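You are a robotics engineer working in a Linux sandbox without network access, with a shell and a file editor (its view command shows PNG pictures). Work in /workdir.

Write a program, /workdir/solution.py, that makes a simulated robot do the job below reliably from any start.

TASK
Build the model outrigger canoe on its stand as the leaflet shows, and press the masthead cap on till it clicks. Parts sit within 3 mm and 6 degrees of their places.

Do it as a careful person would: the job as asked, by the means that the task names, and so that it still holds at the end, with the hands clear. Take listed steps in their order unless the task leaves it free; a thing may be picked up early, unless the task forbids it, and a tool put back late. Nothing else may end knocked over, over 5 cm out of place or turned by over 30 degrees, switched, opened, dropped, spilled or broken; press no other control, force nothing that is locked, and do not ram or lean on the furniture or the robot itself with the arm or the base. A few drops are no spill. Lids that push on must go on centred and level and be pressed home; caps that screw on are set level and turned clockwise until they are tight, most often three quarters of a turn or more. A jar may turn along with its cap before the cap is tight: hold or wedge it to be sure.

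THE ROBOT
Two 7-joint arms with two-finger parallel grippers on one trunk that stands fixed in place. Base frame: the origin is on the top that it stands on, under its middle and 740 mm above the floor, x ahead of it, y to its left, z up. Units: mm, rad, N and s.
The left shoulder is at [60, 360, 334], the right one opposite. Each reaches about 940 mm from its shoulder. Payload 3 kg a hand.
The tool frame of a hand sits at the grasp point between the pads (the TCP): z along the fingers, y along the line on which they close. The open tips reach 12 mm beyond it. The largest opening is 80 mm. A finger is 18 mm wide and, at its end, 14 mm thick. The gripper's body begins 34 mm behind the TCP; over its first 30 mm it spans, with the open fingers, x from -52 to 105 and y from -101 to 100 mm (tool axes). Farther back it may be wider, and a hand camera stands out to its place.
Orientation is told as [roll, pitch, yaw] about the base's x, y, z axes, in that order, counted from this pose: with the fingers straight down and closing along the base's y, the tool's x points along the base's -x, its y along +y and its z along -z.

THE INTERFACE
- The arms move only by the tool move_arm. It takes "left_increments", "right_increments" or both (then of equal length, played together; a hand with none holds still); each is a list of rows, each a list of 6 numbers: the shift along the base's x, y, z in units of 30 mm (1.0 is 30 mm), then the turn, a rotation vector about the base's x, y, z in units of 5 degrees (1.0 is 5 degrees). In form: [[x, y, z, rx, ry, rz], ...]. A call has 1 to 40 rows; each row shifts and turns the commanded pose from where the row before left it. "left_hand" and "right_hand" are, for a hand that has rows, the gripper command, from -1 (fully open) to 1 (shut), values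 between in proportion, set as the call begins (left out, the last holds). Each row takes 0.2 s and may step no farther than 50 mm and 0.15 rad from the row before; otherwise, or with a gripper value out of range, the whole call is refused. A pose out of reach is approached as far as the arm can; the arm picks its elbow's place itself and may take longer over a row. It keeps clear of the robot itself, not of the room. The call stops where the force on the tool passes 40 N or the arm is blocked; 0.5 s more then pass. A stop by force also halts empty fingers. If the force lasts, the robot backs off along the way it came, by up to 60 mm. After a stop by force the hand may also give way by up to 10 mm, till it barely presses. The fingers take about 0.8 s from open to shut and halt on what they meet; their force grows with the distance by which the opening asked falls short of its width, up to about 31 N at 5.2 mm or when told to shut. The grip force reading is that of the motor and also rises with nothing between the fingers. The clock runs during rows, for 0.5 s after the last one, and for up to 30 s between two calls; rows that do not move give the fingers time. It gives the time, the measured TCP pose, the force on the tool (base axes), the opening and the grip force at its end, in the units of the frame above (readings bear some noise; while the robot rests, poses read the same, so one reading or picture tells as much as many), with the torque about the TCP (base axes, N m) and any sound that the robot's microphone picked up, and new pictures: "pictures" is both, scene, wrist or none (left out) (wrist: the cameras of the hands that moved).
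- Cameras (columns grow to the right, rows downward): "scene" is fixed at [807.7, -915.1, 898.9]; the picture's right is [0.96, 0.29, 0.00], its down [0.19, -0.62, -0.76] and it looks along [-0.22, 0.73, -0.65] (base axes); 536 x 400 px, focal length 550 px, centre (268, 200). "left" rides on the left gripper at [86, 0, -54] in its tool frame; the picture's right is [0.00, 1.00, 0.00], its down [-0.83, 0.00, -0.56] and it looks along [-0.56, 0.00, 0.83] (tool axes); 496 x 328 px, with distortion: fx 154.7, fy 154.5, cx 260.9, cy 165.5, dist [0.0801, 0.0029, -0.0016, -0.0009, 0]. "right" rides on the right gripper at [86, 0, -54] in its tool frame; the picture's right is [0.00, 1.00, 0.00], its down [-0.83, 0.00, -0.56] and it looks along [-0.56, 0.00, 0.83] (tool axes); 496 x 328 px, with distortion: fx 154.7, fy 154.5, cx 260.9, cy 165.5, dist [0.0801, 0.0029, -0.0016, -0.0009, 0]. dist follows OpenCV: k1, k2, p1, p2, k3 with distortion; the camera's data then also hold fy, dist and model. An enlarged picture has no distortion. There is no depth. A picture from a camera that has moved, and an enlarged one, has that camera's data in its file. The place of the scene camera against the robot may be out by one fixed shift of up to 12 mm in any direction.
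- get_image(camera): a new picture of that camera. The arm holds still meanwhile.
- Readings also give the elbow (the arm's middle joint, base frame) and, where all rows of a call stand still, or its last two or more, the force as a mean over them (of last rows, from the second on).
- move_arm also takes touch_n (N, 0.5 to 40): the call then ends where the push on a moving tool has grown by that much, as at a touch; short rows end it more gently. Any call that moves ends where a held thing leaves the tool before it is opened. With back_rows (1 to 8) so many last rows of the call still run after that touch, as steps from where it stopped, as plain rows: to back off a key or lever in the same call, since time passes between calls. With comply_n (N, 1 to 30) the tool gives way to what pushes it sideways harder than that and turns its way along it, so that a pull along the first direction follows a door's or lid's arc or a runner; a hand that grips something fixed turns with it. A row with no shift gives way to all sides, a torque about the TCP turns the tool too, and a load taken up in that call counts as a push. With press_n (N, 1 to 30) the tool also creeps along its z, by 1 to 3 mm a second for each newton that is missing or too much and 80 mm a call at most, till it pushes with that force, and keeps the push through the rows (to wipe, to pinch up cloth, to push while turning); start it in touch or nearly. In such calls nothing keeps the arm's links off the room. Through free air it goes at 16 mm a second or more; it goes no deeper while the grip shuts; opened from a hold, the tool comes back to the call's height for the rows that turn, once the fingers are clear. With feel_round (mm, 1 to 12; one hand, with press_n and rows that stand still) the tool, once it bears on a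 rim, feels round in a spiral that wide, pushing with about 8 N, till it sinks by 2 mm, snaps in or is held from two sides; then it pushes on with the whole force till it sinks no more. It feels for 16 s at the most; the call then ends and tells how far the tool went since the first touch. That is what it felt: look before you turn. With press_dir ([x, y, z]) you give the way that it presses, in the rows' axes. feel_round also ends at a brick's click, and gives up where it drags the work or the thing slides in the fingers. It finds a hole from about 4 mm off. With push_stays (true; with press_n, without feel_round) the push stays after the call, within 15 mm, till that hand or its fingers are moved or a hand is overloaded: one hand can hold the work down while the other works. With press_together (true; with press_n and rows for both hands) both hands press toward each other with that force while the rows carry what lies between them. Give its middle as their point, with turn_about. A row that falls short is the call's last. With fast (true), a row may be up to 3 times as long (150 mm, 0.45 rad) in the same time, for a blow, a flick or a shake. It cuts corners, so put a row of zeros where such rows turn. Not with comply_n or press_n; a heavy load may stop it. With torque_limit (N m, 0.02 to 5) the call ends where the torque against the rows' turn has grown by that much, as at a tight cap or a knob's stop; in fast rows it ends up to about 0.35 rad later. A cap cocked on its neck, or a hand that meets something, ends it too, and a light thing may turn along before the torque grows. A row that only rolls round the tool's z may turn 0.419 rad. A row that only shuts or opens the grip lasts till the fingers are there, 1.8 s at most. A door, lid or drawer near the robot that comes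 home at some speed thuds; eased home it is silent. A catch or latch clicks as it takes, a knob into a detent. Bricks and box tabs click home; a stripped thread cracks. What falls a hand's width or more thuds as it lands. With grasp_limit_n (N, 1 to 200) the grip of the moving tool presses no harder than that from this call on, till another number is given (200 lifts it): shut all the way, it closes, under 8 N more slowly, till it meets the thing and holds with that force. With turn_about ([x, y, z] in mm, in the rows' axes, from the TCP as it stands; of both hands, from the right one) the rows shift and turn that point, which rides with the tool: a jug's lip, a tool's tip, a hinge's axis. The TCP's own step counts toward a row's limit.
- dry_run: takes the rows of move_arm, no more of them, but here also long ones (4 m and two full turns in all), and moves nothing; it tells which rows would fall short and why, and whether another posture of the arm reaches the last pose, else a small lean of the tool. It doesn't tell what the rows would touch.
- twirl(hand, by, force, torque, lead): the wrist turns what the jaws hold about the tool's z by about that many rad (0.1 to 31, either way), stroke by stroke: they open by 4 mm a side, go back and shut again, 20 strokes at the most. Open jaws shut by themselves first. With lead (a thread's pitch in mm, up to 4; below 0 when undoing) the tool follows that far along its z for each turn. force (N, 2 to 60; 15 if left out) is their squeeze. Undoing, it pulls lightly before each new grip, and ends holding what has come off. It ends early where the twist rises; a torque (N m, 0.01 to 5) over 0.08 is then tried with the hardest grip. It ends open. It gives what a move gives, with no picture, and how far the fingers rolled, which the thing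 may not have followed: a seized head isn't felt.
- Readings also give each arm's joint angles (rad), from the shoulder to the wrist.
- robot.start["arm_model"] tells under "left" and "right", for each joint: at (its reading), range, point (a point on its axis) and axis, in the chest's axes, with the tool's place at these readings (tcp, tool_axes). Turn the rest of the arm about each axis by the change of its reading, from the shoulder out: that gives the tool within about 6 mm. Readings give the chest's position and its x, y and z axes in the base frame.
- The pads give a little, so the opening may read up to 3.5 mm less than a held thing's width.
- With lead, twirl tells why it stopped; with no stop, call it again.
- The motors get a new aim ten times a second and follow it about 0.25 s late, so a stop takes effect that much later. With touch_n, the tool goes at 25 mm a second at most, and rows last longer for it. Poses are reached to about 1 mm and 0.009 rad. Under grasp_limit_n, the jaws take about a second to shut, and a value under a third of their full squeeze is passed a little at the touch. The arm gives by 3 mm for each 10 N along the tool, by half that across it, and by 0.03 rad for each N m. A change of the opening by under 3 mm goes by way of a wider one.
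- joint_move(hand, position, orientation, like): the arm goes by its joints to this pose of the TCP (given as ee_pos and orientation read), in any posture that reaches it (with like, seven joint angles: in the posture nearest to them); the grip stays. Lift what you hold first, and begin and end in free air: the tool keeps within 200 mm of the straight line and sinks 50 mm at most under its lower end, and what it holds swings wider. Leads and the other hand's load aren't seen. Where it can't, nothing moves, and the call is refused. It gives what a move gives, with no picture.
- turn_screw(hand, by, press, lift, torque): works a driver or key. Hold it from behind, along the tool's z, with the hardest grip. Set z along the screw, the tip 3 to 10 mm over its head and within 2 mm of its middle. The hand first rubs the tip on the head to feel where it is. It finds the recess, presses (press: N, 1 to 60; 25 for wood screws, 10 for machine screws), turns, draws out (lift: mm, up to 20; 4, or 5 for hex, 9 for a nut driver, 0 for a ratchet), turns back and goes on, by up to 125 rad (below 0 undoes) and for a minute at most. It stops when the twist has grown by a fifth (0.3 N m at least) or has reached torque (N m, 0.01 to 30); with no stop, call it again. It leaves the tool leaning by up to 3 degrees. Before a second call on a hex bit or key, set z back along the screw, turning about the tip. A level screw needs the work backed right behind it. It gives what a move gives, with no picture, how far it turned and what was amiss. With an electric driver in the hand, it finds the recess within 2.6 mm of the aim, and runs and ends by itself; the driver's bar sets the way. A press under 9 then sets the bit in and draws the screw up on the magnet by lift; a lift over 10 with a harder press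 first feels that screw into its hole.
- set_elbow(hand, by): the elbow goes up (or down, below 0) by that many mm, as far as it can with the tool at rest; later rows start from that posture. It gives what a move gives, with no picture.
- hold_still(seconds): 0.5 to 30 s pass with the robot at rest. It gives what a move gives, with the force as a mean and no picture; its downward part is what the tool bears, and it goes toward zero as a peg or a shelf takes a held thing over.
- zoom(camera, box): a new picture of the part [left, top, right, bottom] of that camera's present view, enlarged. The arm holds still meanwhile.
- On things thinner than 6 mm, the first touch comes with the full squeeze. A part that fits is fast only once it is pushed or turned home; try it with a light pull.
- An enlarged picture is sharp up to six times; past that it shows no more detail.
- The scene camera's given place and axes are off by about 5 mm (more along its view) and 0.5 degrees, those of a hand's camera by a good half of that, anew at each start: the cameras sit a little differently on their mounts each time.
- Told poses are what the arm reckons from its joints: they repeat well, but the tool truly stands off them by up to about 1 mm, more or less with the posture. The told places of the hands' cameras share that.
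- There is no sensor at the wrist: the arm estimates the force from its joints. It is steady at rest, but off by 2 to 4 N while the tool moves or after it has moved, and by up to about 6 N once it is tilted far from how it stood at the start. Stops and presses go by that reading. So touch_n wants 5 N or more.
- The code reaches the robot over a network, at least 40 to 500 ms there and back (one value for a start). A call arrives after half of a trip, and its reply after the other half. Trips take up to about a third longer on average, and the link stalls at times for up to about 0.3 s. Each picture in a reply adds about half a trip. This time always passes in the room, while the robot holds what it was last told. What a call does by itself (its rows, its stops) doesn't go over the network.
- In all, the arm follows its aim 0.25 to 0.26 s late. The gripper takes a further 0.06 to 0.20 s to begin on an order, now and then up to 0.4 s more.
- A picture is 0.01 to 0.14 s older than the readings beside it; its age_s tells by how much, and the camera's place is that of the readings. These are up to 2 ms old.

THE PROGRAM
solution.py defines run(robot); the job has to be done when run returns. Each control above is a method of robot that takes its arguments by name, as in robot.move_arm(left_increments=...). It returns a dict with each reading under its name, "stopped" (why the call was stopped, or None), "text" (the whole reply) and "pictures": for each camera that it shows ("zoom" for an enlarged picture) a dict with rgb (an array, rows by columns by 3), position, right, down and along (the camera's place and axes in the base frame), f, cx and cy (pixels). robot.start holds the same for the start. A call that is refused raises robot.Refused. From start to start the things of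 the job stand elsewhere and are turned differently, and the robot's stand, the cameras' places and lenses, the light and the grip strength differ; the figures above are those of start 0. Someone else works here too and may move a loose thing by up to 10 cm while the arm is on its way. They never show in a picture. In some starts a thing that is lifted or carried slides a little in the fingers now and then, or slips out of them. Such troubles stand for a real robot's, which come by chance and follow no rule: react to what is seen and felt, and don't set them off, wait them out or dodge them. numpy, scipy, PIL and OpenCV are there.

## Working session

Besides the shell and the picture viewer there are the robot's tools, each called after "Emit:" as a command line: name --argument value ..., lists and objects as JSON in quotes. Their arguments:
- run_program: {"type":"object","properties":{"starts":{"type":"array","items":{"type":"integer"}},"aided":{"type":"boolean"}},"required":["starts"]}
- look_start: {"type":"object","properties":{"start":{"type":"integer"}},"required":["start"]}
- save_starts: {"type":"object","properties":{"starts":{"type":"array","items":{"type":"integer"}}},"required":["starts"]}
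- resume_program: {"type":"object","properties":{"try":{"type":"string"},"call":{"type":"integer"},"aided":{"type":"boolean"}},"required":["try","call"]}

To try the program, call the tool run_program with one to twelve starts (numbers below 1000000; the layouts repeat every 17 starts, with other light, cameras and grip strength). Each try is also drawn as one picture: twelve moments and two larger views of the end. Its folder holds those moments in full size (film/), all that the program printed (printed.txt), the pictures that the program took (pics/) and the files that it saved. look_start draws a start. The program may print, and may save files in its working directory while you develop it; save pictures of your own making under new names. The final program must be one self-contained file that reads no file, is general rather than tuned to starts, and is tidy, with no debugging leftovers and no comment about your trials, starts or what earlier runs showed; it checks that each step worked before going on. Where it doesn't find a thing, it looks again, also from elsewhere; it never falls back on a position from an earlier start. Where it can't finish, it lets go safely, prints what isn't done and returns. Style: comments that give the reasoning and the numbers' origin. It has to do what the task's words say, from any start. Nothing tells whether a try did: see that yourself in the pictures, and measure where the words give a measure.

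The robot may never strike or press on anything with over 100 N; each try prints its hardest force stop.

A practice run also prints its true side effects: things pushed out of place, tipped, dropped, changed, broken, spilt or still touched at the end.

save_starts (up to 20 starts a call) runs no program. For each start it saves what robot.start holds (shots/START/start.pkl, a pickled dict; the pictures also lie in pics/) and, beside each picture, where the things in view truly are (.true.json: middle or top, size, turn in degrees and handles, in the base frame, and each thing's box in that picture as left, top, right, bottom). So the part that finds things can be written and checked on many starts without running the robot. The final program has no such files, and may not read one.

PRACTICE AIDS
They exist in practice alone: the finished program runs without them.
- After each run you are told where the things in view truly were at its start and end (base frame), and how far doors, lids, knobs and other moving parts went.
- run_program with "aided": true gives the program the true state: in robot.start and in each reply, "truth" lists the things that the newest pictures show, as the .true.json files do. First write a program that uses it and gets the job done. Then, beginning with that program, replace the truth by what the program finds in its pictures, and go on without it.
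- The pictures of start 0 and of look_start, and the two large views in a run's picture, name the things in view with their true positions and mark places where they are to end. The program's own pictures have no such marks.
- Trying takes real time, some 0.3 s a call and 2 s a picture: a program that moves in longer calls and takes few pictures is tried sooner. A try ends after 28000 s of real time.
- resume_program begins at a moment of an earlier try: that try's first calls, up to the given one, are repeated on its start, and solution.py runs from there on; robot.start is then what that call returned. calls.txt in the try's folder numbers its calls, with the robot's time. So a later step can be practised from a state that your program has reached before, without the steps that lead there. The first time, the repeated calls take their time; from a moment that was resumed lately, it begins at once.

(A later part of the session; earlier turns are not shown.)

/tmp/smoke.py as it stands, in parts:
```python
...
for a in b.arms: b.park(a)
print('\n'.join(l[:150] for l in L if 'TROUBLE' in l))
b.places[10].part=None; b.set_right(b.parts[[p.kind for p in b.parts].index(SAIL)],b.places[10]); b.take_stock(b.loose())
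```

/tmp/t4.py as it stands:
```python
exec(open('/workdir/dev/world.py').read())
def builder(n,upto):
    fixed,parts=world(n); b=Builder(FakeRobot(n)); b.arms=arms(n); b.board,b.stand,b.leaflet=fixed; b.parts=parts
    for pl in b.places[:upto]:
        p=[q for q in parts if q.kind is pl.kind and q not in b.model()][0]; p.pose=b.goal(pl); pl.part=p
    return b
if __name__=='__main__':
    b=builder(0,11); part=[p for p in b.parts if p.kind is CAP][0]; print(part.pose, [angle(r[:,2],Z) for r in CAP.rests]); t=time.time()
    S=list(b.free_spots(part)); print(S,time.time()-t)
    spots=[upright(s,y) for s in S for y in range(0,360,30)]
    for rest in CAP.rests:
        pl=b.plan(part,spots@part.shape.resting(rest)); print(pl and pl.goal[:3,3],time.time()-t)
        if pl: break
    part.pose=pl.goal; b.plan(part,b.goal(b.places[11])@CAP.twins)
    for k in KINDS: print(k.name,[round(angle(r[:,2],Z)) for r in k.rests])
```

```bash
cd /workdir; time (seq 0 16 | timeout 560 xargs -P2 -I{} sh -c 'python3 /tmp/smoke.py {} 2>&1 | tail -n 4 | cut -c1-170 | grep . | sed "s/^/{}: /"')
```

```text
1: [] 446.3999999999832
0: no grip on the cap suited its place, so it was laid down anew
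0: [] 476.1999999999815
0: TROUBLE no grip on the cap suited its place, so it was laid down anew
3: [] 452.1999999999829
2: no grip on the float suited its place, so it was laid down anew
2: [] 563.9999999999912
2: TROUBLE no grip on the float suited its place, so it was laid down anew
2: TROUBLE no grip on the float suited its place, so it was laid down anew
4: [] 493.9999999999805
5: [] 501.79999999998006
6: no grip on the seat suited its place, so it was laid down anew
6: [] 526.5999999999827
6: TROUBLE no grip on the seat suited its place, so it was laid down anew
7: [] 474.5999999999816
8: the hand has no room to grip the seat
8: [] 479.39999999998133
8: TROUBLE the hand has no room to grip the seat
9: [] 502.59999999998
10: [] 435.7999999999838
11: [] 448.99999999998306
13: [] 454.79999999998273
12: no grip on the seat suited its place, so it was laid down anew
12: [] 501.99999999998005
12: TROUBLE no grip on the seat suited its place, so it was laid down anew
14: [] 490.1999999999807
16: reach right [588.    21.25  84.5 ] [-0.12  0.9   0.85  1.76 -0.86  0.9  -3.59]
16: [] 454.79999999998273
15: [] 472.9999999999817
real	3m33.171s
user	6m52.499s
sys	0m8.878s
```

```bash
cd /workdir; python3 dev/final.py; python3 -c "import solution"; diff dev/final_023.py solution.py
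```

```text
undefined set()
never read set() set()
long [] 2462 lines
480c480,484
<             if all(angle(self.twins[:, :3, :3] @ down, other).min() > 20 for other in downs):
---
>             # If a tilt of 8 degrees lowers its weight, a push of 4 degrees topples it.
>             tilted = unit(lathe([(2 * np.tan(np.radians(8)), 1)])) @ swing(Z, down).T
>             level, *tipped = ((hull.points - centre) @ np.vstack([down, tilted]).T).max(0)
>             is_new = all(angle(self.twins[:, :3, :3] @ down, other).min() > 20 for other in downs)
>             if is_new and min(tipped) > level - 0.01:
491c495
<               Site(Y, box((58, 62), 10, (18, DECK)), 1)],
---
>               Site(Y, box((58, 62), 10, (18, DECK)), 1), Site(Z, box(47, 9.6, (0, 16.7)), 0.5)],
492a497,501
> # So near the ground, the hand can seldom turn a fallen float upright in one go. It lies part of the way
> # up with its body on the table, 17 mm from the board, and its posts on the rim (board's frame).
> PROPPED = [upright((0, 0, 0), yaw) @ pose((x, -half - 17, 0), turn(-68.5 * X)) @ pose((0, -10, -8))
>            for yaw, half, end in ((0, 360, 90), (90, 170, 270), (180, 360, 90), (270, 170, 270))
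>            for x in (-end, end)]
525a535
>         self.laid = []              # the poses in which it has been laid aside
1140a1151,1153
>         # Off to its own side, and higher than anything on the table.
>         x, y, _ = self.points[0]
>         self.parking = pose((x + 330, y + np.copysign(70, y), 370), DOWN)
1171a1185,1188
>         # The other hand is parked in the mirrored place, and each spans up to 120 mm from its axis.
>         apart = apply(tool, [-40 * Z, -150 * Z])[:, :2] - self.parking[:2, 3] * (1, -1)
>         if np.linalg.norm(apart, axis=1).min() < 2 * 120 + TRAVEL_MARGIN:
>             return False
1319c1336,1337
<         self.shoulder = self.chains[0].points[0]
---
>         self.shoulder, self.parking = self.chains[0].points[0], self.chains[0].parking
>         self.outward = np.sign(self.shoulder[1])
1326,1328c1344
<         # Out of the other arm's way, and higher than anything on the table.
<         self.outward = np.sign(self.shoulder[1])
<         self.parking = pose(self.shoulder * (1, 1, 0) + (330, 70 * self.outward, 370), DOWN)
---
>         self.unreached = []                 # the tool poses at which it has failed to arrive
1368a1385,1389
>     def failures_near(self, tool):
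>         """How often the arm has failed to arrive at a pose much like this one."""
>         return sum(np.linalg.norm((tool - other)[:3, 3]) < 80 and turn_between(tool, other) < 45
>                    for other in self.unreached)
> 
1555c1576
<             if joints is None:
---
>             if joints is None or arm.failures_near(grasp) > 1:
1581d1601
<         self.barred = []        # tool poses at which an arm has failed to arrive
1597c1617
<     # Moving about. Only one arm is out at a time, so the two never meet.
---
>     # Moving about. While one arm is out, the other is parked.
1605a1626
>         arm.unreached.append(target)        # till it is there
1608a1630
>         arm.unreached.pop()
1613,1614c1635
<         if not any(np.linalg.norm((vantage - tool)[:3, 3]) < 80 and turn_between(vantage, tool) < 45
<                    for tool in self.barred):
---
>         if not arm.failures_near(vantage):
1617d1637
<             self.barred.append(vantage)
1997c2017
<         """Lowers the part to 2 mm under where it should bear; the arm gives that much at 7 N."""
---
>         """Lowers the part to where it should bear, and 1 mm more for the error in that."""
2000c2020
<             self.move_to(shifted(self.arm.aim, -(8 + np.clip(under_tips, -1, 2)) * Z), 1.5, touch_n=TOUCH)
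---
>             self.move_to(shifted(self.arm.aim, -(8 + np.clip(under_tips, -1, 1)) * Z), 1.5, touch_n=TOUCH)
2059c2079
<     TRIES = 8       # for each place
---
>     TRIES = 12      # for each place
2304a2325,2327
>         lays = [spots @ part.shape.resting(rest) for rest in part.kind.rests]
>         if part.kind is FLOAT:
>             lays.insert(1, self.board.pose @ PROPPED)
2306,2307c2329
<         for rest in part.kind.rests:
<             poses = spots @ part.shape.resting(rest)
---
>         for poses in lays:
2309a2332,2334
>             for before in part.laid:        # what has not helped once will not help now
>                 is_near = np.linalg.norm((poses - before)[:, :3, 3], axis=1) < 40
>                 poses = poses[~is_near | (turn_between(poses, before) > 5)]
2315a2341
>             goals = np.concatenate([goals, poses])      # it is a step on, if these can be reached next
2326a2353
>         part.laid.append(plan.goal)
```

```bash
cd /workdir; sed "s/if 'TROUBLE' in l/if 'TROUBLE' in l or ('plan' in l and sys.argv[2] in l)/; s/l\[:150\]/l[:200]/" /tmp/smoke.py > /tmp/smoke2.py; (python3 /tmp/smoke2.py 2 float 2>&1 | tail -n 24 > /tmp/o1.txt & python3 /tmp/smoke2.py 16 right 2>&1 | tail -n 24 > /tmp/o2.txt; wait); cat /tmp/o1.txt /tmp/o2.txt; grep -E "^plan .* float|TROUBLE" runs/024_start2144/log.txt | cut -c1-200
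```

```text
no grip on the float suited its place, so it was laid down anew
no grip on the float suited its place, so it was laid down anew
[] 563.9999999999912
plan left float cost 2.31 grip (60.0 5.97 33.6) 10.00 26.00 20.00 [-48.00 (-0.00 7.50 -0.00)] [180.00 (0.00 7.50 -0.00)] high 201.97 caution 1 legs 1 1 tries 62 281
plan left float cost 3.79 grip (60.0 6.88 31.8) 10.00 26.00 26.00 [132.00 (-0.00 37.5 -0.00)] [-30.00 (-0.00 37.5 0.00)] high 202.88 caution 1 legs 1 1 tries 96 436
plan right float cost 2.20 grip (60.0 -8.90 30.8) 10.00 26.00 26.00 [150.00 (0.00 -15.0 -0.00)] [-0.00 (0.00 6.50 0.00)] high 115.10 caution 1 legs 1 1 tries 1 12
TROUBLE no grip on the float suited its place, so it was laid down anew
plan right float cost 4.55 grip (60.0 -7.83 32.4) 10.00 26.00 26.00 [-30.00 (-0.00 52.5 0.00)] [60.00 (0.00 -37.5 -0.00)] high 100.78 caution 0.60 legs 1 1 tries 1 7
plan right float cost 1.23 grip (-33.8 0.00 22.0) 20.00 36.00 36.00 [150.00 (-0.00 -0.00 0.00)] [90.00 (0.00 -0.00 0.00)] high 115.00 caution 1 legs 1 1 tries 1 196
TROUBLE no grip on the float suited its place, so it was laid down anew
plan right float cost 1.23 grip (-33.8 0.00 22.0) 20.00 36.00 36.00 [150.00 (-0.00 -0.00 0.00)] [90.00 (0.00 -0.00 0.00)] high 92.00 caution 1 legs 1 1 tries 1 174
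plan left float cost 1.94 grip (60.0 3.00 33.0) 10.00 26.00 26.00 [-90.00 (0.00 0.00 0.00)] [180.00 (0.00 0.00 0.00)] high 136.00 caution 1 legs 1 1 tries 3 534
reach right [588.    21.25  84.5 ] [-0.12  0.9   0.85  1.76 -0.86  0.9  -3.59]
[] 454.79999999998273
plan right hull cost 0.37 grip (11.2 0.00 38.5) 46.00 62.00 62.00 [90.00 (0.00 0.00 0.00)] [-90.00 (0.00 0.00 0.00)] high 82.50 caution 1 legs 1 1 tries 1 1
plan right boom cost 0.72 grip (-22.5 0.00 -4.00) 14.00 30.00 30.00 [0.00 (0.00 -0.00 0.00)] [-0.00 (0.00 0.00 0.00)] high 106.00 caution 1 legs 1 0 tries 1 15
plan right boom cost 0.42 grip (-0.00 0.00 14.0) 14.00 30.00 30.00 [0.00 (0.00 -0.00 0.00)] [-0.00 (-0.00 -0.00 0.00)] high 107.00 caution 1 legs 1 0 tries 1 5
plan right seat cost 0.40 grip (-4.00 0.00 14.0) 34.00 50.00 50.00 [155.00 (0.00 -0.00 0.00)] [90.00 (0.00 -0.00 0.00)] high 103.00 caution 1 legs 1 1 tries 1 5
plan right mast block cost 0.17 grip (0.00 0.00 3.50) 32.00 48.00 48.00 [32.00 (2.22 -1.52 -0.00)] [90.00 (0.00 -0.00 0.00)] high 107.50 caution 1 legs 1 1 tries 1 4
plan right rudder cost 0.15 grip (-10.0 0.00 14.5) 12.00 28.00 28.00 [90.00 (0.00 -0.00 0.00)] [90.00 (0.00 -0.00 0.00)] high 127.50 caution 1 legs 1 1 tries 1 1
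plan right tiller cost 2.20 grip (-7.15 0.00 16.8) 13.00 29.00 29.00 [-90.00 (0.00 22.5 0.00)] [-90.00 (-0.00 24.5 0.00)] high 134.88 caution 1 legs 1 1 tries 1 601
plan left float cost 1.72 grip (60.0 4.50 30.0) 10.00 26.00 26.00 [-47.49 (0.00 0.00 -0.00)] [-47.49 (0.00 0.00 -0.00)] high 52.50 caution 1 legs 1 1 tries 2 6
plan left float cost 1.87 grip (60.0 6.00 30.0) 10.00 26.00 26.00 [-47.16 (0.14 1.02 -0.00)] [180.00 (0.00 0.00 0.00)] high 202.29 caution 1 legs 1 1 tries 2 8
plan left float cost 1.92 grip (60.0 6.00 30.0) 10.00 26.00 26.00 [-47.16 (0.14 1.02 -0.00)] [180.00 (0.00 0.00 0.00)] high 202.24 caution 1 legs 1 1 tries 2 12
plan left float cost 3.01 grip (60.0 6.00 30.0) 10.00 26.00 16.00 [-47.16 (0.14 1.02 -0.00)] [-150.00 (0.00 0.00 0.00)] high 202.29 caution 1 legs 1 1 tries 23 153
plan left float cost 3.46 grip (60.0 6.88 31.8) 10.00 26.00 26.00 [132.79 (-0.14 36.5 0.00)] [-30.00 (-0.00 37.5 0.00)] high 203.18 caution 1 legs 1 1 tries 26 184
plan right float cost 4.16 grip (60.0 -7.83 36.4) 10.00 26.00 26.00 [-30.00 (-0.00 52.5 -0.00)] [60.00 (0.00 -37.5 -0.00)] high 100.44 caution 1 legs 1 1 tries 5 19
TROUBLE no grip on the float suited its place, so it was laid down anew
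plan right float cost 3.41 grip (60.0 -4.83 36.4) 10.00 26.00 26.00 [-29.66 (0.20 46.3 0.00)] [60.00 (0.00 -37.5 -0.00)] high 101.10 caution 1 legs 1 1 tries 1 3
plan right float cost 1.23 grip (-33.8 0.00 22.0) 20.00 36.00 36.00 [150.00 (-0.00 -0.00 0.00)] [89.98 (-0.01 0.01 -0.00)] high 114.72 caution 1 legs 1 1 tries 1 184
TROUBLE no grip on the float suited its place, so it was laid down anew
plan right float cost 1.23 grip (-33.8 0.00 22.0) 20.00 36.00 36.00 [150.04 (-0.62 -0.02 0.00)] [89.98 (-0.01 0.01 -0.00)] high 91.70 caution 1 legs 1 1 tries 1 210
plan left float cost 1.94 grip (60.0 0.00 37.0) 10.00 26.00 26.00 [-89.62 (0.28 -0.17 -0.00)] [179.99 (0.00 -0.00 -0.00)] high 136.32 caution 1 legs 1 1 tries 3 522
```

```bash
cd /workdir; python3 dev/final.py; cp solution.py dev/final_028.py; python3 -c "print([n%17 for n in (3402,4086,5108,6132,7154,8176,9180,10201,11224,12245,13269,14293)])"
```

```text
undefined set()
never read set() set()
long [] 2462 lines
[2, 6, 8, 12, 14, 16, 0, 1, 4, 5, 9, 13]
```

Emit:
run_program --starts '[3402,4086,5108,6132,7154,8176,9180,10201,11224,12245,13269,14293]'

```text
start 3402: the program ran to its end; ended at 1639 s after 959 calls; force stops 0; side effects: none; picture: runs/028_start3402/film.png
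truly, at the start (base frame, mm): canoe hull middle [435.0, -197.0, 42.0], turned 90.0 degrees; outrigger float middle [647.0, 308.0, 10.0], turned -138.0 degrees; cross boom middle [625.0, -395.0, 24.0], turned 180.0 degrees; outrigger float middle [620.0, 140.0, 41.0], turned 180.0 degrees; cross boom middle [625.0, -445.0, 24.0], turned 180.0 degrees; mast block middle [533.0, -525.0, 9.0], turned -4.0 degrees; stern seat middle [368.0, -490.0, 11.0], turned 113.0 degrees; canoe rudder middle [425.0, -415.0, 51.0], turned 90.0 degrees; canoe tiller middle [685.0, -299.0, 26.0], turned 90.0 degrees; canoe mast middle [625.0, 192.0, 93.0], turned 90.0 degrees; lateen sail middle [437.0, 105.0, 112.0], turned 90.0 degrees; masthead cap middle [542.0, 216.0, 21.0], turned 34.0 degrees; model stand middle [610.0, -140.0, 33.0], turned 90.0 degrees; canoe work board middle [555.0, -140.0, 66.0], turned 90.0 degrees; canoe leaflet middle [270.0, -173.0, 133.0], turned 91.0 degrees
truly, at the end (base frame, mm): canoe hull middle [610.0, -138.0, 54.0], turned 90.0 degrees; outrigger float middle [530.0, -140.0, 53.0], turned 90.0 degrees; cross boom middle [610.0, -201.0, 73.0], turned -180.0 degrees; outrigger float middle [690.0, -141.0, 53.0], turned 90.0 degrees; cross boom middle [610.0, -81.0, 73.0], turned 180.0 degrees; mast block middle [610.0, -133.0, 77.0], turned -90.0 degrees; stern seat middle [610.0, -240.0, 73.0], turned 90.0 degrees; canoe rudder middle [610.0, -309.0, 71.0], turned 90.0 degrees; canoe tiller middle [610.0, -276.0, 94.0], turned 90.0 degrees; canoe mast middle [607.0, -137.0, 149.0], turned 91.0 degrees; lateen sail middle [602.0, -139.0, 202.0], turned 92.0 degrees; masthead cap middle [604.0, -141.0, 228.0], turned -130.0 degrees;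 canoe leaflet middle [270.0, -173.0, 133.0], turned 91.0 degrees
no grip on the float suited its place, so it was laid down anew
the float has slid so far that the hand would not fit
no grip on the float suited its place, so it was laid down anew
no grip on the seat suited its place, so it was laid down anew
The canoe is built and its cap has clicked.

start 4086: the program ran to its end; ended at 1268 s after 712 calls; force stops 0; side effects: none; picture: runs/028_start4086/film.png
truly, at the start (base frame, mm): canoe hull middle [435.0, -147.0, 42.0], turned 90.0 degrees; outrigger float middle [620.0, 135.0, 41.0], turned 180.0 degrees; cross boom middle [625.0, -345.0, 24.0], turned 180.0 degrees; outrigger float middle [620.0, 190.0, 41.0], turned 180.0 degrees; cross boom middle [625.0, -395.0, 24.0], turned 180.0 degrees; mast block middle [398.0, -461.0, 18.0], turned -119.0 degrees; stern seat middle [336.0, -347.0, 5.0], turned 13.0 degrees; canoe rudder middle [425.0, -365.0, 51.0], turned 90.0 degrees; canoe tiller middle [685.0, -249.0, 26.0], turned 90.0 degrees; canoe mast middle [625.0, 242.0, 93.0], turned 90.0 degrees; lateen sail middle [437.0, 155.0, 112.0], turned 90.0 degrees; masthead cap middle [491.0, 108.0, 21.0], turned 123.0 degrees; model stand middle [610.0, -90.0, 33.0], turned 90.0 degrees; canoe work board middle [555.0, -90.0, 66.0], turned 90.0 degrees; canoe leaflet middle [249.0, -85.0, 133.0], turned 93.0 degrees
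truly, at the end (base frame, mm): canoe hull middle [610.0, -87.0, 54.0], turned 90.0 degrees; outrigger float middle [530.0, -90.0, 53.0], turned -90.0 degrees; cross boom middle [610.0, -150.0, 73.0], turned -180.0 degrees; outrigger float middle [690.0, -90.0, 53.0], turned 90.0 degrees; cross boom middle [611.0, -30.0, 73.0], turned -180.0 degrees; mast block middle [610.0, -82.0, 77.0], turned -90.0 degrees; stern seat middle [609.0, -190.0, 73.0], turned 90.0 degrees; canoe rudder middle [610.0, -259.0, 71.0], turned 90.0 degrees; canoe tiller middle [610.0, -225.0, 94.0], turned 90.0 degrees; canoe mast middle [608.0, -86.0, 149.0], turned 89.0 degrees; lateen sail middle [602.0, -89.0, 202.0], turned 93.0 degrees; masthead cap middle [604.0, -91.0, 228.0], turned 95.0 degrees
the seat is no longer where it was
The canoe is built and its cap has clicked.

start 5108: the program ran to its end; ended at 1207 s after 760 calls; force stops 0; side effects: none; picture: runs/028_start5108/film.png
truly, at the start (base frame, mm): canoe hull middle [385.0, -47.0, 42.0], turned 90.0 degrees; outrigger float middle [520.0, 423.0, 29.0], turned 26.0 degrees; cross boom middle [575.0, -245.0, 24.0], turned 180.0 degrees; outrigger float middle [570.0, 290.0, 41.0], turned 180.0 degrees; cross boom middle [575.0, -295.0, 24.0], turned 180.0 degrees; mast block middle [508.0, -363.0, 15.0], turned 0.0 degrees; stern seat middle [273.0, -267.0, 5.0], turned -49.0 degrees; canoe rudder middle [375.0, -265.0, 51.0], turned 90.0 degrees; canoe tiller middle [635.0, -149.0, 26.0], turned 90.0 degrees; canoe mast middle [575.0, 342.0, 93.0], turned 90.0 degrees; lateen sail middle [387.0, 255.0, 112.0], turned 90.0 degrees; masthead cap middle [435.0, 270.0, 21.0], turned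 -96.0 degrees; model stand middle [560.0, 10.0, 33.0], turned 90.0 degrees; canoe work board middle [505.0, 10.0, 66.0], turned 90.0 degrees
truly, at the end (base frame, mm): canoe hull middle [560.0, 13.0, 54.0], turned 90.0 degrees; outrigger float middle [480.0, 10.0, 53.0], turned 90.0 degrees; cross boom middle [560.0, -49.0, 73.0], turned 180.0 degrees; outrigger float middle [640.0, 11.0, 53.0], turned -90.0 degrees; cross boom middle [559.0, 70.0, 73.0], turned -180.0 degrees; mast block middle [560.0, 18.0, 77.0], turned -90.0 degrees; stern seat middle [560.0, -88.0, 73.0], turned -90.0 degrees; canoe rudder middle [561.0, -158.0, 71.0], turned 90.0 degrees; canoe tiller middle [561.0, -124.0, 94.0], turned 90.0 degrees; canoe mast middle [557.0, 15.0, 149.0], turned 88.0 degrees; lateen sail middle [551.0, 12.0, 203.0], turned 91.0 degrees; masthead cap middle [553.0, 11.0, 229.0], turned -97.0 degrees
the hand has no room to grip the seat
the hand has no room to grip the seat
The canoe is built and its cap has clicked.

start 6132: the program ran to its end; ended at 1203 s after 773 calls; force stops 0; side effects: none; picture: runs/028_start6132/film.png
truly, at the start (base frame, mm): canoe hull middle [435.0, -47.0, 42.0], turned 90.0 degrees; outrigger float middle [620.0, 235.0, 41.0], turned 180.0 degrees; cross boom middle [625.0, -245.0, 24.0], turned 180.0 degrees; outrigger float middle [682.0, 417.0, 30.0], turned 104.0 degrees; cross boom middle [625.0, -295.0, 24.0], turned 180.0 degrees; mast block middle [581.0, -191.0, 21.0], turned -48.0 degrees; stern seat middle [322.0, -286.0, 5.0], turned -57.0 degrees; canoe rudder middle [425.0, -265.0, 51.0], turned 90.0 degrees; canoe tiller middle [685.0, -149.0, 26.0], turned 90.0 degrees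; canoe mast middle [625.0, 342.0, 93.0], turned 90.0 degrees; lateen sail middle [437.0, 255.0, 112.0], turned 90.0 degrees; masthead cap middle [595.0, 397.0, 9.0], turned 153.0 degrees; model stand middle [610.0, 10.0, 33.0], turned 90.0 degrees; canoe work board middle [555.0, 10.0, 66.0], turned 90.0 degrees; canoe leaflet middle [249.0, 19.0, 133.0], turned 88.0 degrees
truly, at the end (base frame, mm): canoe hull middle [610.0, 13.0, 54.0], turned 90.0 degrees; outrigger float middle [690.0, 10.0, 53.0], turned -90.0 degrees; cross boom middle [610.0, 71.0, 73.0], turned -180.0 degrees; outrigger float middle [530.0, 10.0, 53.0], turned -90.0 degrees; cross boom middle [610.0, -50.0, 73.0], turned 180.0 degrees; mast block middle [610.0, 19.0, 77.0], turned -90.0 degrees; stern seat middle [610.0, -89.0, 73.0], turned -90.0 degrees; canoe rudder middle [610.0, -158.0, 71.0], turned 90.0 degrees; canoe tiller middle [610.0, -124.0, 94.0], turned 90.0 degrees; canoe mast middle [607.0, 15.0, 149.0], turned 87.0 degrees; lateen sail middle [603.0, 12.0, 202.0], turned 88.0 degrees; masthead cap middle [605.0, 11.0, 228.0], turned 146.0 degrees
truly, parts that move: yellow box inner wall turns from 90 (shut) to 0 (open) degrees: 0 at the start, 0 to 0 on the way, 0 at the end
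the seat has slipped out of the fingers
The canoe is built and its cap has clicked.

start 7154: the program ran to its end; ended at 1183 s after 742 calls; force stops 0; side effects: none; picture: runs/028_start7154/film.png
truly, at the start (base frame, mm): canoe hull middle [406.0, -197.0, 42.0], turned 86.0 degrees; outrigger float middle [620.0, 85.0, 41.0], turned 180.0 degrees; cross boom middle [625.0, -395.0, 24.0], turned 180.0 degrees; outrigger float middle [562.0, 219.0, 41.0], turned 79.0 degrees; cross boom middle [625.0, -445.0, 24.0], turned 180.0 degrees; mast block middle [600.0, -531.0, 9.0], turned -157.0 degrees; stern seat middle [682.0, -510.0, 12.0], turned -9.0 degrees; canoe rudder middle [425.0, -415.0, 51.0], turned 90.0 degrees; canoe tiller middle [685.0, -299.0, 26.0], turned 90.0 degrees; canoe mast middle [625.0, 192.0, 93.0], turned 90.0 degrees; lateen sail middle [437.0, 105.0, 112.0], turned 90.0 degrees; masthead cap middle [485.0, 9.0, 21.0], turned -71.0 degrees; canoe work board middle [555.0, -140.0, 66.0], turned 90.0 degrees; canoe leaflet middle [255.0, -95.0, 133.0], turned 89.0 degrees; model stand middle [610.0, -140.0, 33.0], turned 90.0 degrees
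truly, at the end (base frame, mm): canoe hull middle [610.0, -137.0, 54.0], turned 90.0 degrees; outrigger float middle [530.0, -140.0, 53.0], turned -90.0 degrees; cross boom middle [610.0, -201.0, 73.0], turned 180.0 degrees; outrigger float middle [690.0, -140.0, 53.0], turned 90.0 degrees; cross boom middle [610.0, -81.0, 73.0], turned -180.0 degrees; mast block middle [610.0, -133.0, 77.0], turned -90.0 degrees; stern seat middle [610.0, -240.0, 73.0], turned 90.0 degrees; canoe rudder middle [611.0, -308.0, 71.0], turned 90.0 degrees; canoe tiller middle [611.0, -275.0, 94.0], turned 90.0 degrees; canoe mast middle [608.0, -136.0, 149.0], turned 91.0 degrees; lateen sail middle [602.0, -139.0, 202.0], turned 91.0 degrees; masthead cap middle [605.0, -140.0, 228.0], turned -71.0 degrees
no grip on the seat suited its place, so it was laid down anew
The canoe is built and its cap has clicked.

start 8176: the program ran to its end; ended at 1202 s after 721 calls; force stops 0; side effects: none; picture: runs/028_start8176/film.png
truly, at the start (base frame, mm): canoe hull middle [422.0, -60.0, 42.0], turned -90.0 degrees; outrigger float middle [570.0, 235.0, 41.0], turned 180.0 degrees; cross boom middle [575.0, -245.0, 24.0], turned 180.0 degrees; outrigger float middle [570.0, 290.0, 41.0], turned 180.0 degrees; cross boom middle [575.0, -295.0, 24.0], turned 180.0 degrees; mast block middle [611.0, -374.0, 15.0], turned 32.0 degrees; stern seat middle [380.0, -331.0, 17.0], turned -25.0 degrees; canoe rudder middle [375.0, -265.0, 51.0], turned 90.0 degrees; canoe tiller middle [635.0, -150.0, 26.0], turned 90.0 degrees; canoe mast middle [575.0, 342.0, 93.0], turned 90.0 degrees; lateen sail middle [387.0, 255.0, 112.0], turned 90.0 degrees; masthead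 cap middle [423.0, 339.0, 21.0], turned -176.0 degrees; model stand middle [560.0, 10.0, 33.0], turned 90.0 degrees; canoe work board middle [505.0, 10.0, 66.0], turned 90.0 degrees; canoe leaflet middle [199.0, 60.0, 133.0], turned 93.0 degrees
truly, at the end (base frame, mm): canoe hull middle [561.0, 12.0, 54.0], turned 90.0 degrees; outrigger float middle [641.0, 9.0, 53.0], turned -90.0 degrees; cross boom middle [561.0, -51.0, 73.0], turned 180.0 degrees; outrigger float middle [481.0, 10.0, 53.0], turned -90.0 degrees; cross boom middle [561.0, 69.0, 73.0], turned 180.0 degrees; mast block middle [561.0, 17.0, 77.0], turned 90.0 degrees; stern seat middle [561.0, -90.0, 73.0], turned 90.0 degrees; canoe rudder middle [561.0, -159.0, 71.0], turned 90.0 degrees; canoe tiller middle [561.0, -126.0, 94.0], turned 90.0 degrees; canoe mast middle [558.0, 13.0, 149.0], turned 91.0 degrees; lateen sail middle [553.0, 10.0, 202.0], turned 90.0 degrees; masthead cap middle [555.0, 9.0, 228.0], turned -171.0 degrees
The canoe is built and its cap has clicked.

start 9180: the program ran to its end; ended at 1129 s after 769 calls; force stops 0; side effects: none; picture: runs/028_start9180/film.png
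truly, at the start (base frame, mm): canoe hull middle [335.0, -47.0, 42.0], turned 90.0 degrees; outrigger float middle [520.0, 235.0, 41.0], turned 180.0 degrees; cross boom middle [525.0, -245.0, 24.0], turned 180.0 degrees; outrigger float middle [524.0, 440.0, 29.0], turned -158.0 degrees; cross boom middle [525.0, -295.0, 24.0], turned 180.0 degrees; mast block middle [387.0, -318.0, 21.0], turned 15.0 degrees; stern seat middle [451.0, -339.0, 17.0], turned 151.0 degrees; canoe rudder middle [325.0, -265.0, 51.0], turned 90.0 degrees; canoe tiller middle [585.0, -150.0, 26.0], turned 90.0 degrees; canoe mast middle [525.0, 342.0, 93.0], turned 90.0 degrees; lateen sail middle [337.0, 255.0, 112.0], turned 90.0 degrees; masthead cap middle [403.0, 417.0, 8.0], turned -8.0 degrees; model stand middle [510.0, 10.0, 33.0], turned 90.0 degrees; canoe work board middle [455.0, 10.0, 66.0], turned 90.0 degrees
truly, at the end (base frame, mm): canoe hull middle [510.0, 13.0, 54.0], turned 90.0 degrees; outrigger float middle [590.0, 10.0, 53.0], turned -90.0 degrees; cross boom middle [510.0, -50.0, 73.0], turned -180.0 degrees; outrigger float middle [430.0, 10.0, 53.0], turned 90.0 degrees; cross boom middle [511.0, 70.0, 73.0], turned -180.0 degrees; mast block middle [510.0, 18.0, 77.0], turned 90.0 degrees; stern seat middle [510.0, -89.0, 73.0], turned -91.0 degrees; canoe rudder middle [510.0, -158.0, 71.0], turned 90.0 degrees; canoe tiller middle [510.0, -125.0, 94.0], turned 90.0 degrees; canoe mast middle [507.0, 15.0, 149.0], turned 89.0 degrees; lateen sail middle [502.0, 12.0, 202.0], turned 90.0 degrees; masthead cap middle [504.0, 11.0, 228.0], turned -68.0 degrees
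truly, parts that move: yellow box right front ear turns from 90 (shut) to 0 (open) degrees: -0 at the start, -0 to -0 on the way, -0 at the end; yellow box inner wall turns from 90 (shut) to 0 (open) degrees: 0 at the start, 0 to 0 on the way, 0 at the end; yellow box wall top turns from 90 (shut) to 0 (open) degrees: -0 at the start, -0 to -0 on the way, -0 at the end; yellow box front wall turns from 90 (shut) to 0 (open) degrees: -0 at the start, -0 to -0 on the way, -0 at the end
the fingers met something on their way to the seat
no grip on the cap suited its place, so it was laid down anew
The canoe is built and its cap has clicked.

start 10201: the program ran to its end; ended at 1111 s after 736 calls; force stops 0; side effects: none; picture: runs/028_start10201/film.png
truly, at the start (base frame, mm): canoe hull middle [435.0, -97.0, 42.0], turned 90.0 degrees; outrigger float middle [620.0, 185.0, 41.0], turned 180.0 degrees; cross boom middle [625.0, -295.0, 24.0], turned 180.0 degrees; outrigger float middle [612.0, 336.0, 29.0], turned -4.0 degrees; cross boom middle [625.0, -345.0, 24.0], turned 180.0 degrees; mast block middle [450.0, -385.0, 21.0], turned -147.0 degrees; stern seat middle [370.0, -352.0, 12.0], turned 113.0 degrees; canoe rudder middle [425.0, -315.0, 51.0], turned 90.0 degrees; canoe tiller middle [685.0, -199.0, 26.0], turned 90.0 degrees; canoe mast middle [625.0, 292.0, 93.0], turned 90.0 degrees; lateen sail middle [437.0, 205.0, 112.0], turned 90.0 degrees; masthead cap middle [538.0, 236.0, 21.0], turned 125.0 degrees; model stand middle [610.0, -40.0, 33.0], turned 90.0 degrees; canoe work board middle [555.0, -40.0, 66.0], turned 90.0 degrees; canoe leaflet middle [248.0, 1.0, 133.0], turned 88.0 degrees
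truly, at the end (base frame, mm): canoe hull middle [610.0, -37.0, 54.0], turned 90.0 degrees; outrigger float middle [690.0, -40.0, 53.0], turned -90.0 degrees; cross boom middle [610.0, -100.0, 73.0], turned -180.0 degrees; outrigger float middle [530.0, -40.0, 53.0], turned 90.0 degrees; cross boom middle [610.0, 20.0, 73.0], turned -180.0 degrees; mast block middle [610.0, -32.0, 77.0], turned -90.0 degrees; stern seat middle [610.0, -139.0, 73.0], turned 90.0 degrees; canoe rudder middle [610.0, -208.0, 71.0], turned 90.0 degrees; canoe tiller middle [611.0, -175.0, 94.0], turned 90.0 degrees; canoe mast middle [608.0, -36.0, 149.0], turned 90.0 degrees; lateen sail middle [602.0, -39.0, 202.0], turned 88.0 degrees; masthead cap middle [605.0, -40.0, 228.0], turned 161.0 degrees
truly, parts that move: yellow box front wall turns from 90 (shut) to 0 (open) degrees: -0 at the start, -0 to -0 on the way, -0 at the end
the cap is no longer where it was
The canoe is built and its cap has clicked.

start 11224: the program ran to its end; ended at 1154 s after 685 calls; force stops 0; side effects: none; picture: runs/028_start11224/film.png
truly, at the start (base frame, mm): canoe hull middle [349.0, -147.0, 42.0], turned -87.0 degrees; outrigger float middle [570.0, 135.0, 41.0], turned 180.0 degrees; cross boom middle [575.0, -345.0, 24.0], turned 180.0 degrees; outrigger float middle [570.0, 190.0, 41.0], turned 180.0 degrees; cross boom middle [575.0, -395.0, 24.0], turned 180.0 degrees; mast block middle [526.0, -469.0, 16.0], turned -145.0 degrees; stern seat middle [552.0, -291.0, 17.0], turned -55.0 degrees; canoe rudder middle [375.0, -365.0, 51.0], turned 90.0 degrees; canoe tiller middle [635.0, -250.0, 26.0], turned 90.0 degrees; canoe mast middle [575.0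, 242.0, 93.0], turned 90.0 degrees; lateen sail middle [387.0, 155.0, 112.0], turned 90.0 degrees; masthead cap middle [434.0, -56.0, 21.0], turned 71.0 degrees; model stand middle [560.0, -90.0, 33.0], turned 90.0 degrees; canoe work board middle [505.0, -90.0, 66.0], turned 90.0 degrees; canoe leaflet middle [200.0, -90.0, 133.0], turned 90.0 degrees
truly, at the end (base frame, mm): canoe hull middle [560.0, -87.0, 54.0], turned 90.0 degrees; outrigger float middle [640.0, -90.0, 53.0], turned -90.0 degrees; cross boom middle [560.0, -150.0, 73.0], turned -180.0 degrees; outrigger float middle [480.0, -90.0, 53.0], turned -90.0 degrees; cross boom middle [560.0, -30.0, 73.0], turned -180.0 degrees; mast block middle [560.0, -82.0, 77.0], turned -90.0 degrees; stern seat middle [560.0, -189.0, 73.0], turned -90.0 degrees; canoe rudder middle [559.0, -258.0, 71.0], turned 90.0 degrees; canoe tiller middle [559.0, -225.0, 94.0], turned 90.0 degrees; canoe mast middle [557.0, -86.0, 149.0], turned 90.0 degrees; lateen sail middle [552.0, -88.0, 202.0], turned 92.0 degrees; masthead cap middle [554.0, -89.0, 228.0], turned -33.0 degrees
The canoe is built and its cap has clicked.

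start 12245: the program ran to its end; ended at 1201 s after 773 calls; force stops 0; side effects: none; picture: runs/028_start12245/film.png
truly, at the start (base frame, mm): canoe hull middle [435.0, -197.0, 42.0], turned 90.0 degrees; outrigger float middle [392.0, 143.0, 41.0], turned -88.0 degrees; cross boom middle [625.0, -395.0, 24.0], turned 180.0 degrees; outrigger float middle [705.0, 170.0, 41.0], turned 101.0 degrees; cross boom middle [625.0, -445.0, 24.0], turned 180.0 degrees; mast block middle [431.0, -507.0, 19.0], turned 100.0 degrees; stern seat middle [502.0, -333.0, 17.0], turned -111.0 degrees; canoe rudder middle [425.0, -415.0, 51.0], turned 90.0 degrees; canoe tiller middle [685.0, -300.0, 26.0], turned 90.0 degrees; canoe mast middle [625.0, 192.0, 93.0], turned 90.0 degrees; lateen sail middle [437.0, 105.0, 112.0], turned 90.0 degrees; masthead cap middle [488.0, -137.0, 21.0], turned -19.0 degrees; canoe work board middle [555.0, -140.0, 66.0], turned 90.0 degrees; model stand middle [610.0, -140.0, 33.0], turned 90.0 degrees; canoe leaflet middle [250.0, -118.0, 133.0], turned 85.0 degrees
truly, at the end (base frame, mm): canoe hull middle [610.0, -138.0, 54.0], turned 89.0 degrees; outrigger float middle [690.0, -141.0, 53.0], turned -90.0 degrees; cross boom middle [610.0, -200.0, 73.0], turned 180.0 degrees; outrigger float middle [530.0, -140.0, 53.0], turned 89.0 degrees; cross boom middle [611.0, -80.0, 73.0], turned 180.0 degrees; mast block middle [610.0, -133.0, 77.0], turned 89.0 degrees; stern seat middle [609.0, -240.0, 73.0], turned -90.0 degrees; canoe rudder middle [608.0, -309.0, 71.0], turned 89.0 degrees; canoe tiller middle [608.0, -275.0, 94.0], turned 89.0 degrees; canoe mast middle [607.0, -137.0, 149.0], turned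 90.0 degrees; lateen sail middle [601.0, -139.0, 202.0], turned 90.0 degrees; masthead cap middle [604.0, -141.0, 228.0], turned 24.0 degrees; canoe leaflet middle [250.0, -118.0, 133.0], turned 85.0 degrees
the mast block has slipped out of the fingers
The canoe is built and its cap has clicked.

start 13269: the program ran to its end; ended at 1229 s after 720 calls; force stops 0; side effects: none; picture: runs/028_start13269/film.png
truly, at the start (base frame, mm): canoe hull middle [435.0, -147.0, 42.0], turned 90.0 degrees; outrigger float middle [620.0, 135.0, 41.0], turned 180.0 degrees; cross boom middle [625.0, -345.0, 24.0], turned 180.0 degrees; outrigger float middle [620.0, 190.0, 41.0], turned 180.0 degrees; cross boom middle [625.0, -395.0, 24.0], turned 180.0 degrees; mast block middle [690.0, -461.0, 18.0], turned -33.0 degrees; stern seat middle [463.0, -460.0, 12.0], turned -97.0 degrees; canoe rudder middle [425.0, -365.0, 51.0], turned 90.0 degrees; canoe tiller middle [685.0, -249.0, 26.0], turned 90.0 degrees; canoe mast middle [625.0, 242.0, 93.0], turned 90.0 degrees; lateen sail middle [437.0, 155.0, 112.0], turned 90.0 degrees; masthead cap middle [684.0, 259.0, 21.0], turned 89.0 degrees; model stand middle [610.0, -90.0, 33.0], turned 90.0 degrees; canoe work board middle [555.0, -90.0, 66.0], turned 90.0 degrees; canoe leaflet middle [262.0, -86.0, 133.0], turned 93.0 degrees
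truly, at the end (base frame, mm): canoe hull middle [610.0, -87.0, 54.0], turned 90.0 degrees; outrigger float middle [530.0, -90.0, 53.0], turned -90.0 degrees; cross boom middle [610.0, -150.0, 73.0], turned -180.0 degrees; outrigger float middle [690.0, -90.0, 53.0], turned 90.0 degrees; cross boom middle [611.0, -30.0, 73.0], turned -180.0 degrees; mast block middle [611.0, -83.0, 77.0], turned 90.0 degrees; stern seat middle [610.0, -189.0, 73.0], turned -90.0 degrees; canoe rudder middle [610.0, -258.0, 71.0], turned 90.0 degrees; canoe tiller middle [610.0, -225.0, 94.0], turned 90.0 degrees; canoe mast middle [608.0, -86.0, 149.0], turned 89.0 degrees; lateen sail middle [603.0, -88.0, 202.0], turned 93.0 degrees; masthead cap middle [605.0, -89.0, 228.0], turned 94.0 degrees
truly, parts that move: yellow box inner wall turns from 90 (shut) to 0 (open) degrees: 0 at the start, 0 to 0 on the way, 0 at the end
The canoe is built and its cap has clicked.

start 14293: the program ran to its end; ended at 1116 s after 712 calls; force stops 0; side effects: none; picture: runs/028_start14293/film.png
truly, at the start (base frame, mm): canoe hull middle [435.0, -47.0, 42.0], turned 90.0 degrees; outrigger float middle [620.0, 235.0, 41.0], turned 180.0 degrees; cross boom middle [625.0, -245.0, 24.0], turned 180.0 degrees; outrigger float middle [519.0, 398.0, 30.0], turned 61.0 degrees; cross boom middle [625.0, -295.0, 24.0], turned 180.0 degrees; mast block middle [416.0, -328.0, 21.0], turned 39.0 degrees; stern seat middle [567.0, -185.0, 17.0], turned -174.0 degrees; canoe rudder middle [425.0, -265.0, 51.0], turned 90.0 degrees; canoe tiller middle [685.0, -150.0, 26.0], turned 90.0 degrees; canoe mast middle [625.0, 342.0, 93.0], turned 90.0 degrees; lateen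 sail middle [437.0, 255.0, 112.0], turned 90.0 degrees; masthead cap middle [633.0, 383.0, 8.0], turned -176.0 degrees; model stand middle [610.0, 10.0, 33.0], turned 90.0 degrees; canoe work board middle [555.0, 10.0, 66.0], turned 90.0 degrees
truly, at the end (base frame, mm): canoe hull middle [610.0, 13.0, 54.0], turned 90.0 degrees; outrigger float middle [690.0, 10.0, 53.0], turned -90.0 degrees; cross boom middle [610.0, 70.0, 73.0], turned -180.0 degrees; outrigger float middle [530.0, 10.0, 53.0], turned -90.0 degrees; cross boom middle [610.0, -50.0, 73.0], turned -180.0 degrees; mast block middle [610.0, 18.0, 77.0], turned 91.0 degrees; stern seat middle [611.0, -89.0, 73.0], turned -90.0 degrees; canoe rudder middle [611.0, -158.0, 71.0], turned 90.0 degrees; canoe tiller middle [611.0, -124.0, 94.0], turned 90.0 degrees; canoe mast middle [607.0, 14.0, 149.0], turned 90.0 degrees; lateen sail middle [602.0, 12.0, 202.0], turned 93.0 degrees; masthead cap middle [604.0, 10.0, 228.0], turned 11.0 degrees
The canoe is built and its cap has clicked.
```

View /workdir/runs/028_start3402/film.png

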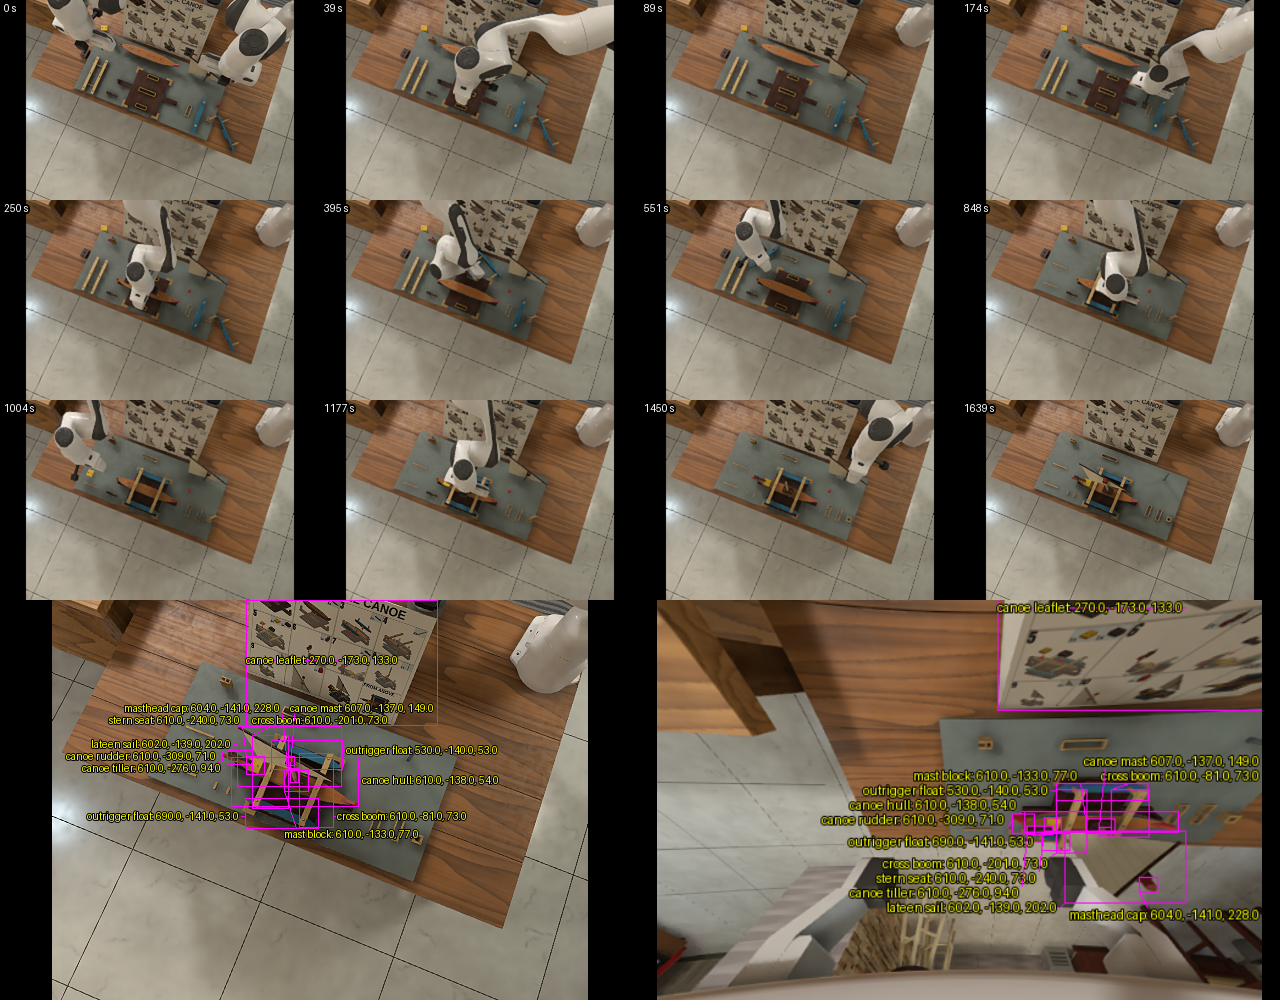

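View /workdir/runs/028_start6132/film.png

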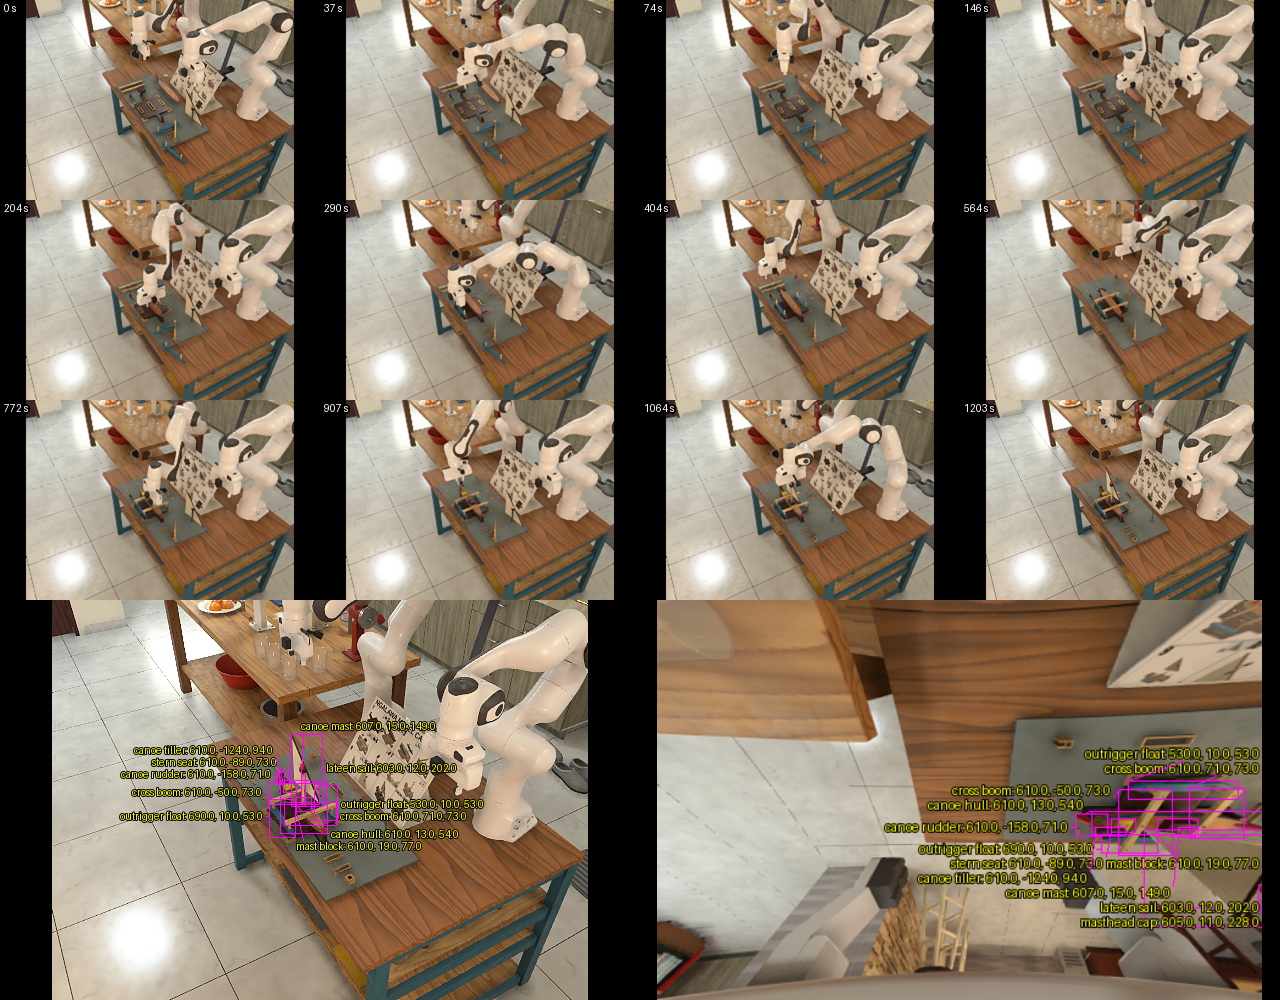

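```bash
cd /workdir; ls runs/028_start6132 runs/028_start6132/film; ls runs/028_start6132/pics | tail -n 24
```

```text
runs/028_start6132:
calls.txt
film
film.png
pics
printed.txt
solution.py

runs/028_start6132/film:
00_0s.png
01_37s.png
02_74s.png
03_146s.png
04_204s.png
05_290s.png
06_404s.png
07_564s.png
08_772s.png
09_907s.png
10_1064s.png
11_1203s.png
807_zoom.json
807_zoom.png
810_zoom.json
810_zoom.png
813_zoom.json
813_zoom.png
814_zoom.json
814_zoom.png
815_zoom.json
815_zoom.png
816_zoom.json
816_zoom.png
817_zoom.json
817_zoom.png
820_zoom.json
820_zoom.png
821_zoom.json
821_zoom.png
822_zoom.json
822_zoom.png
823_zoom.json
823_zoom.png
824_zoom.json
824_zoom.png
```

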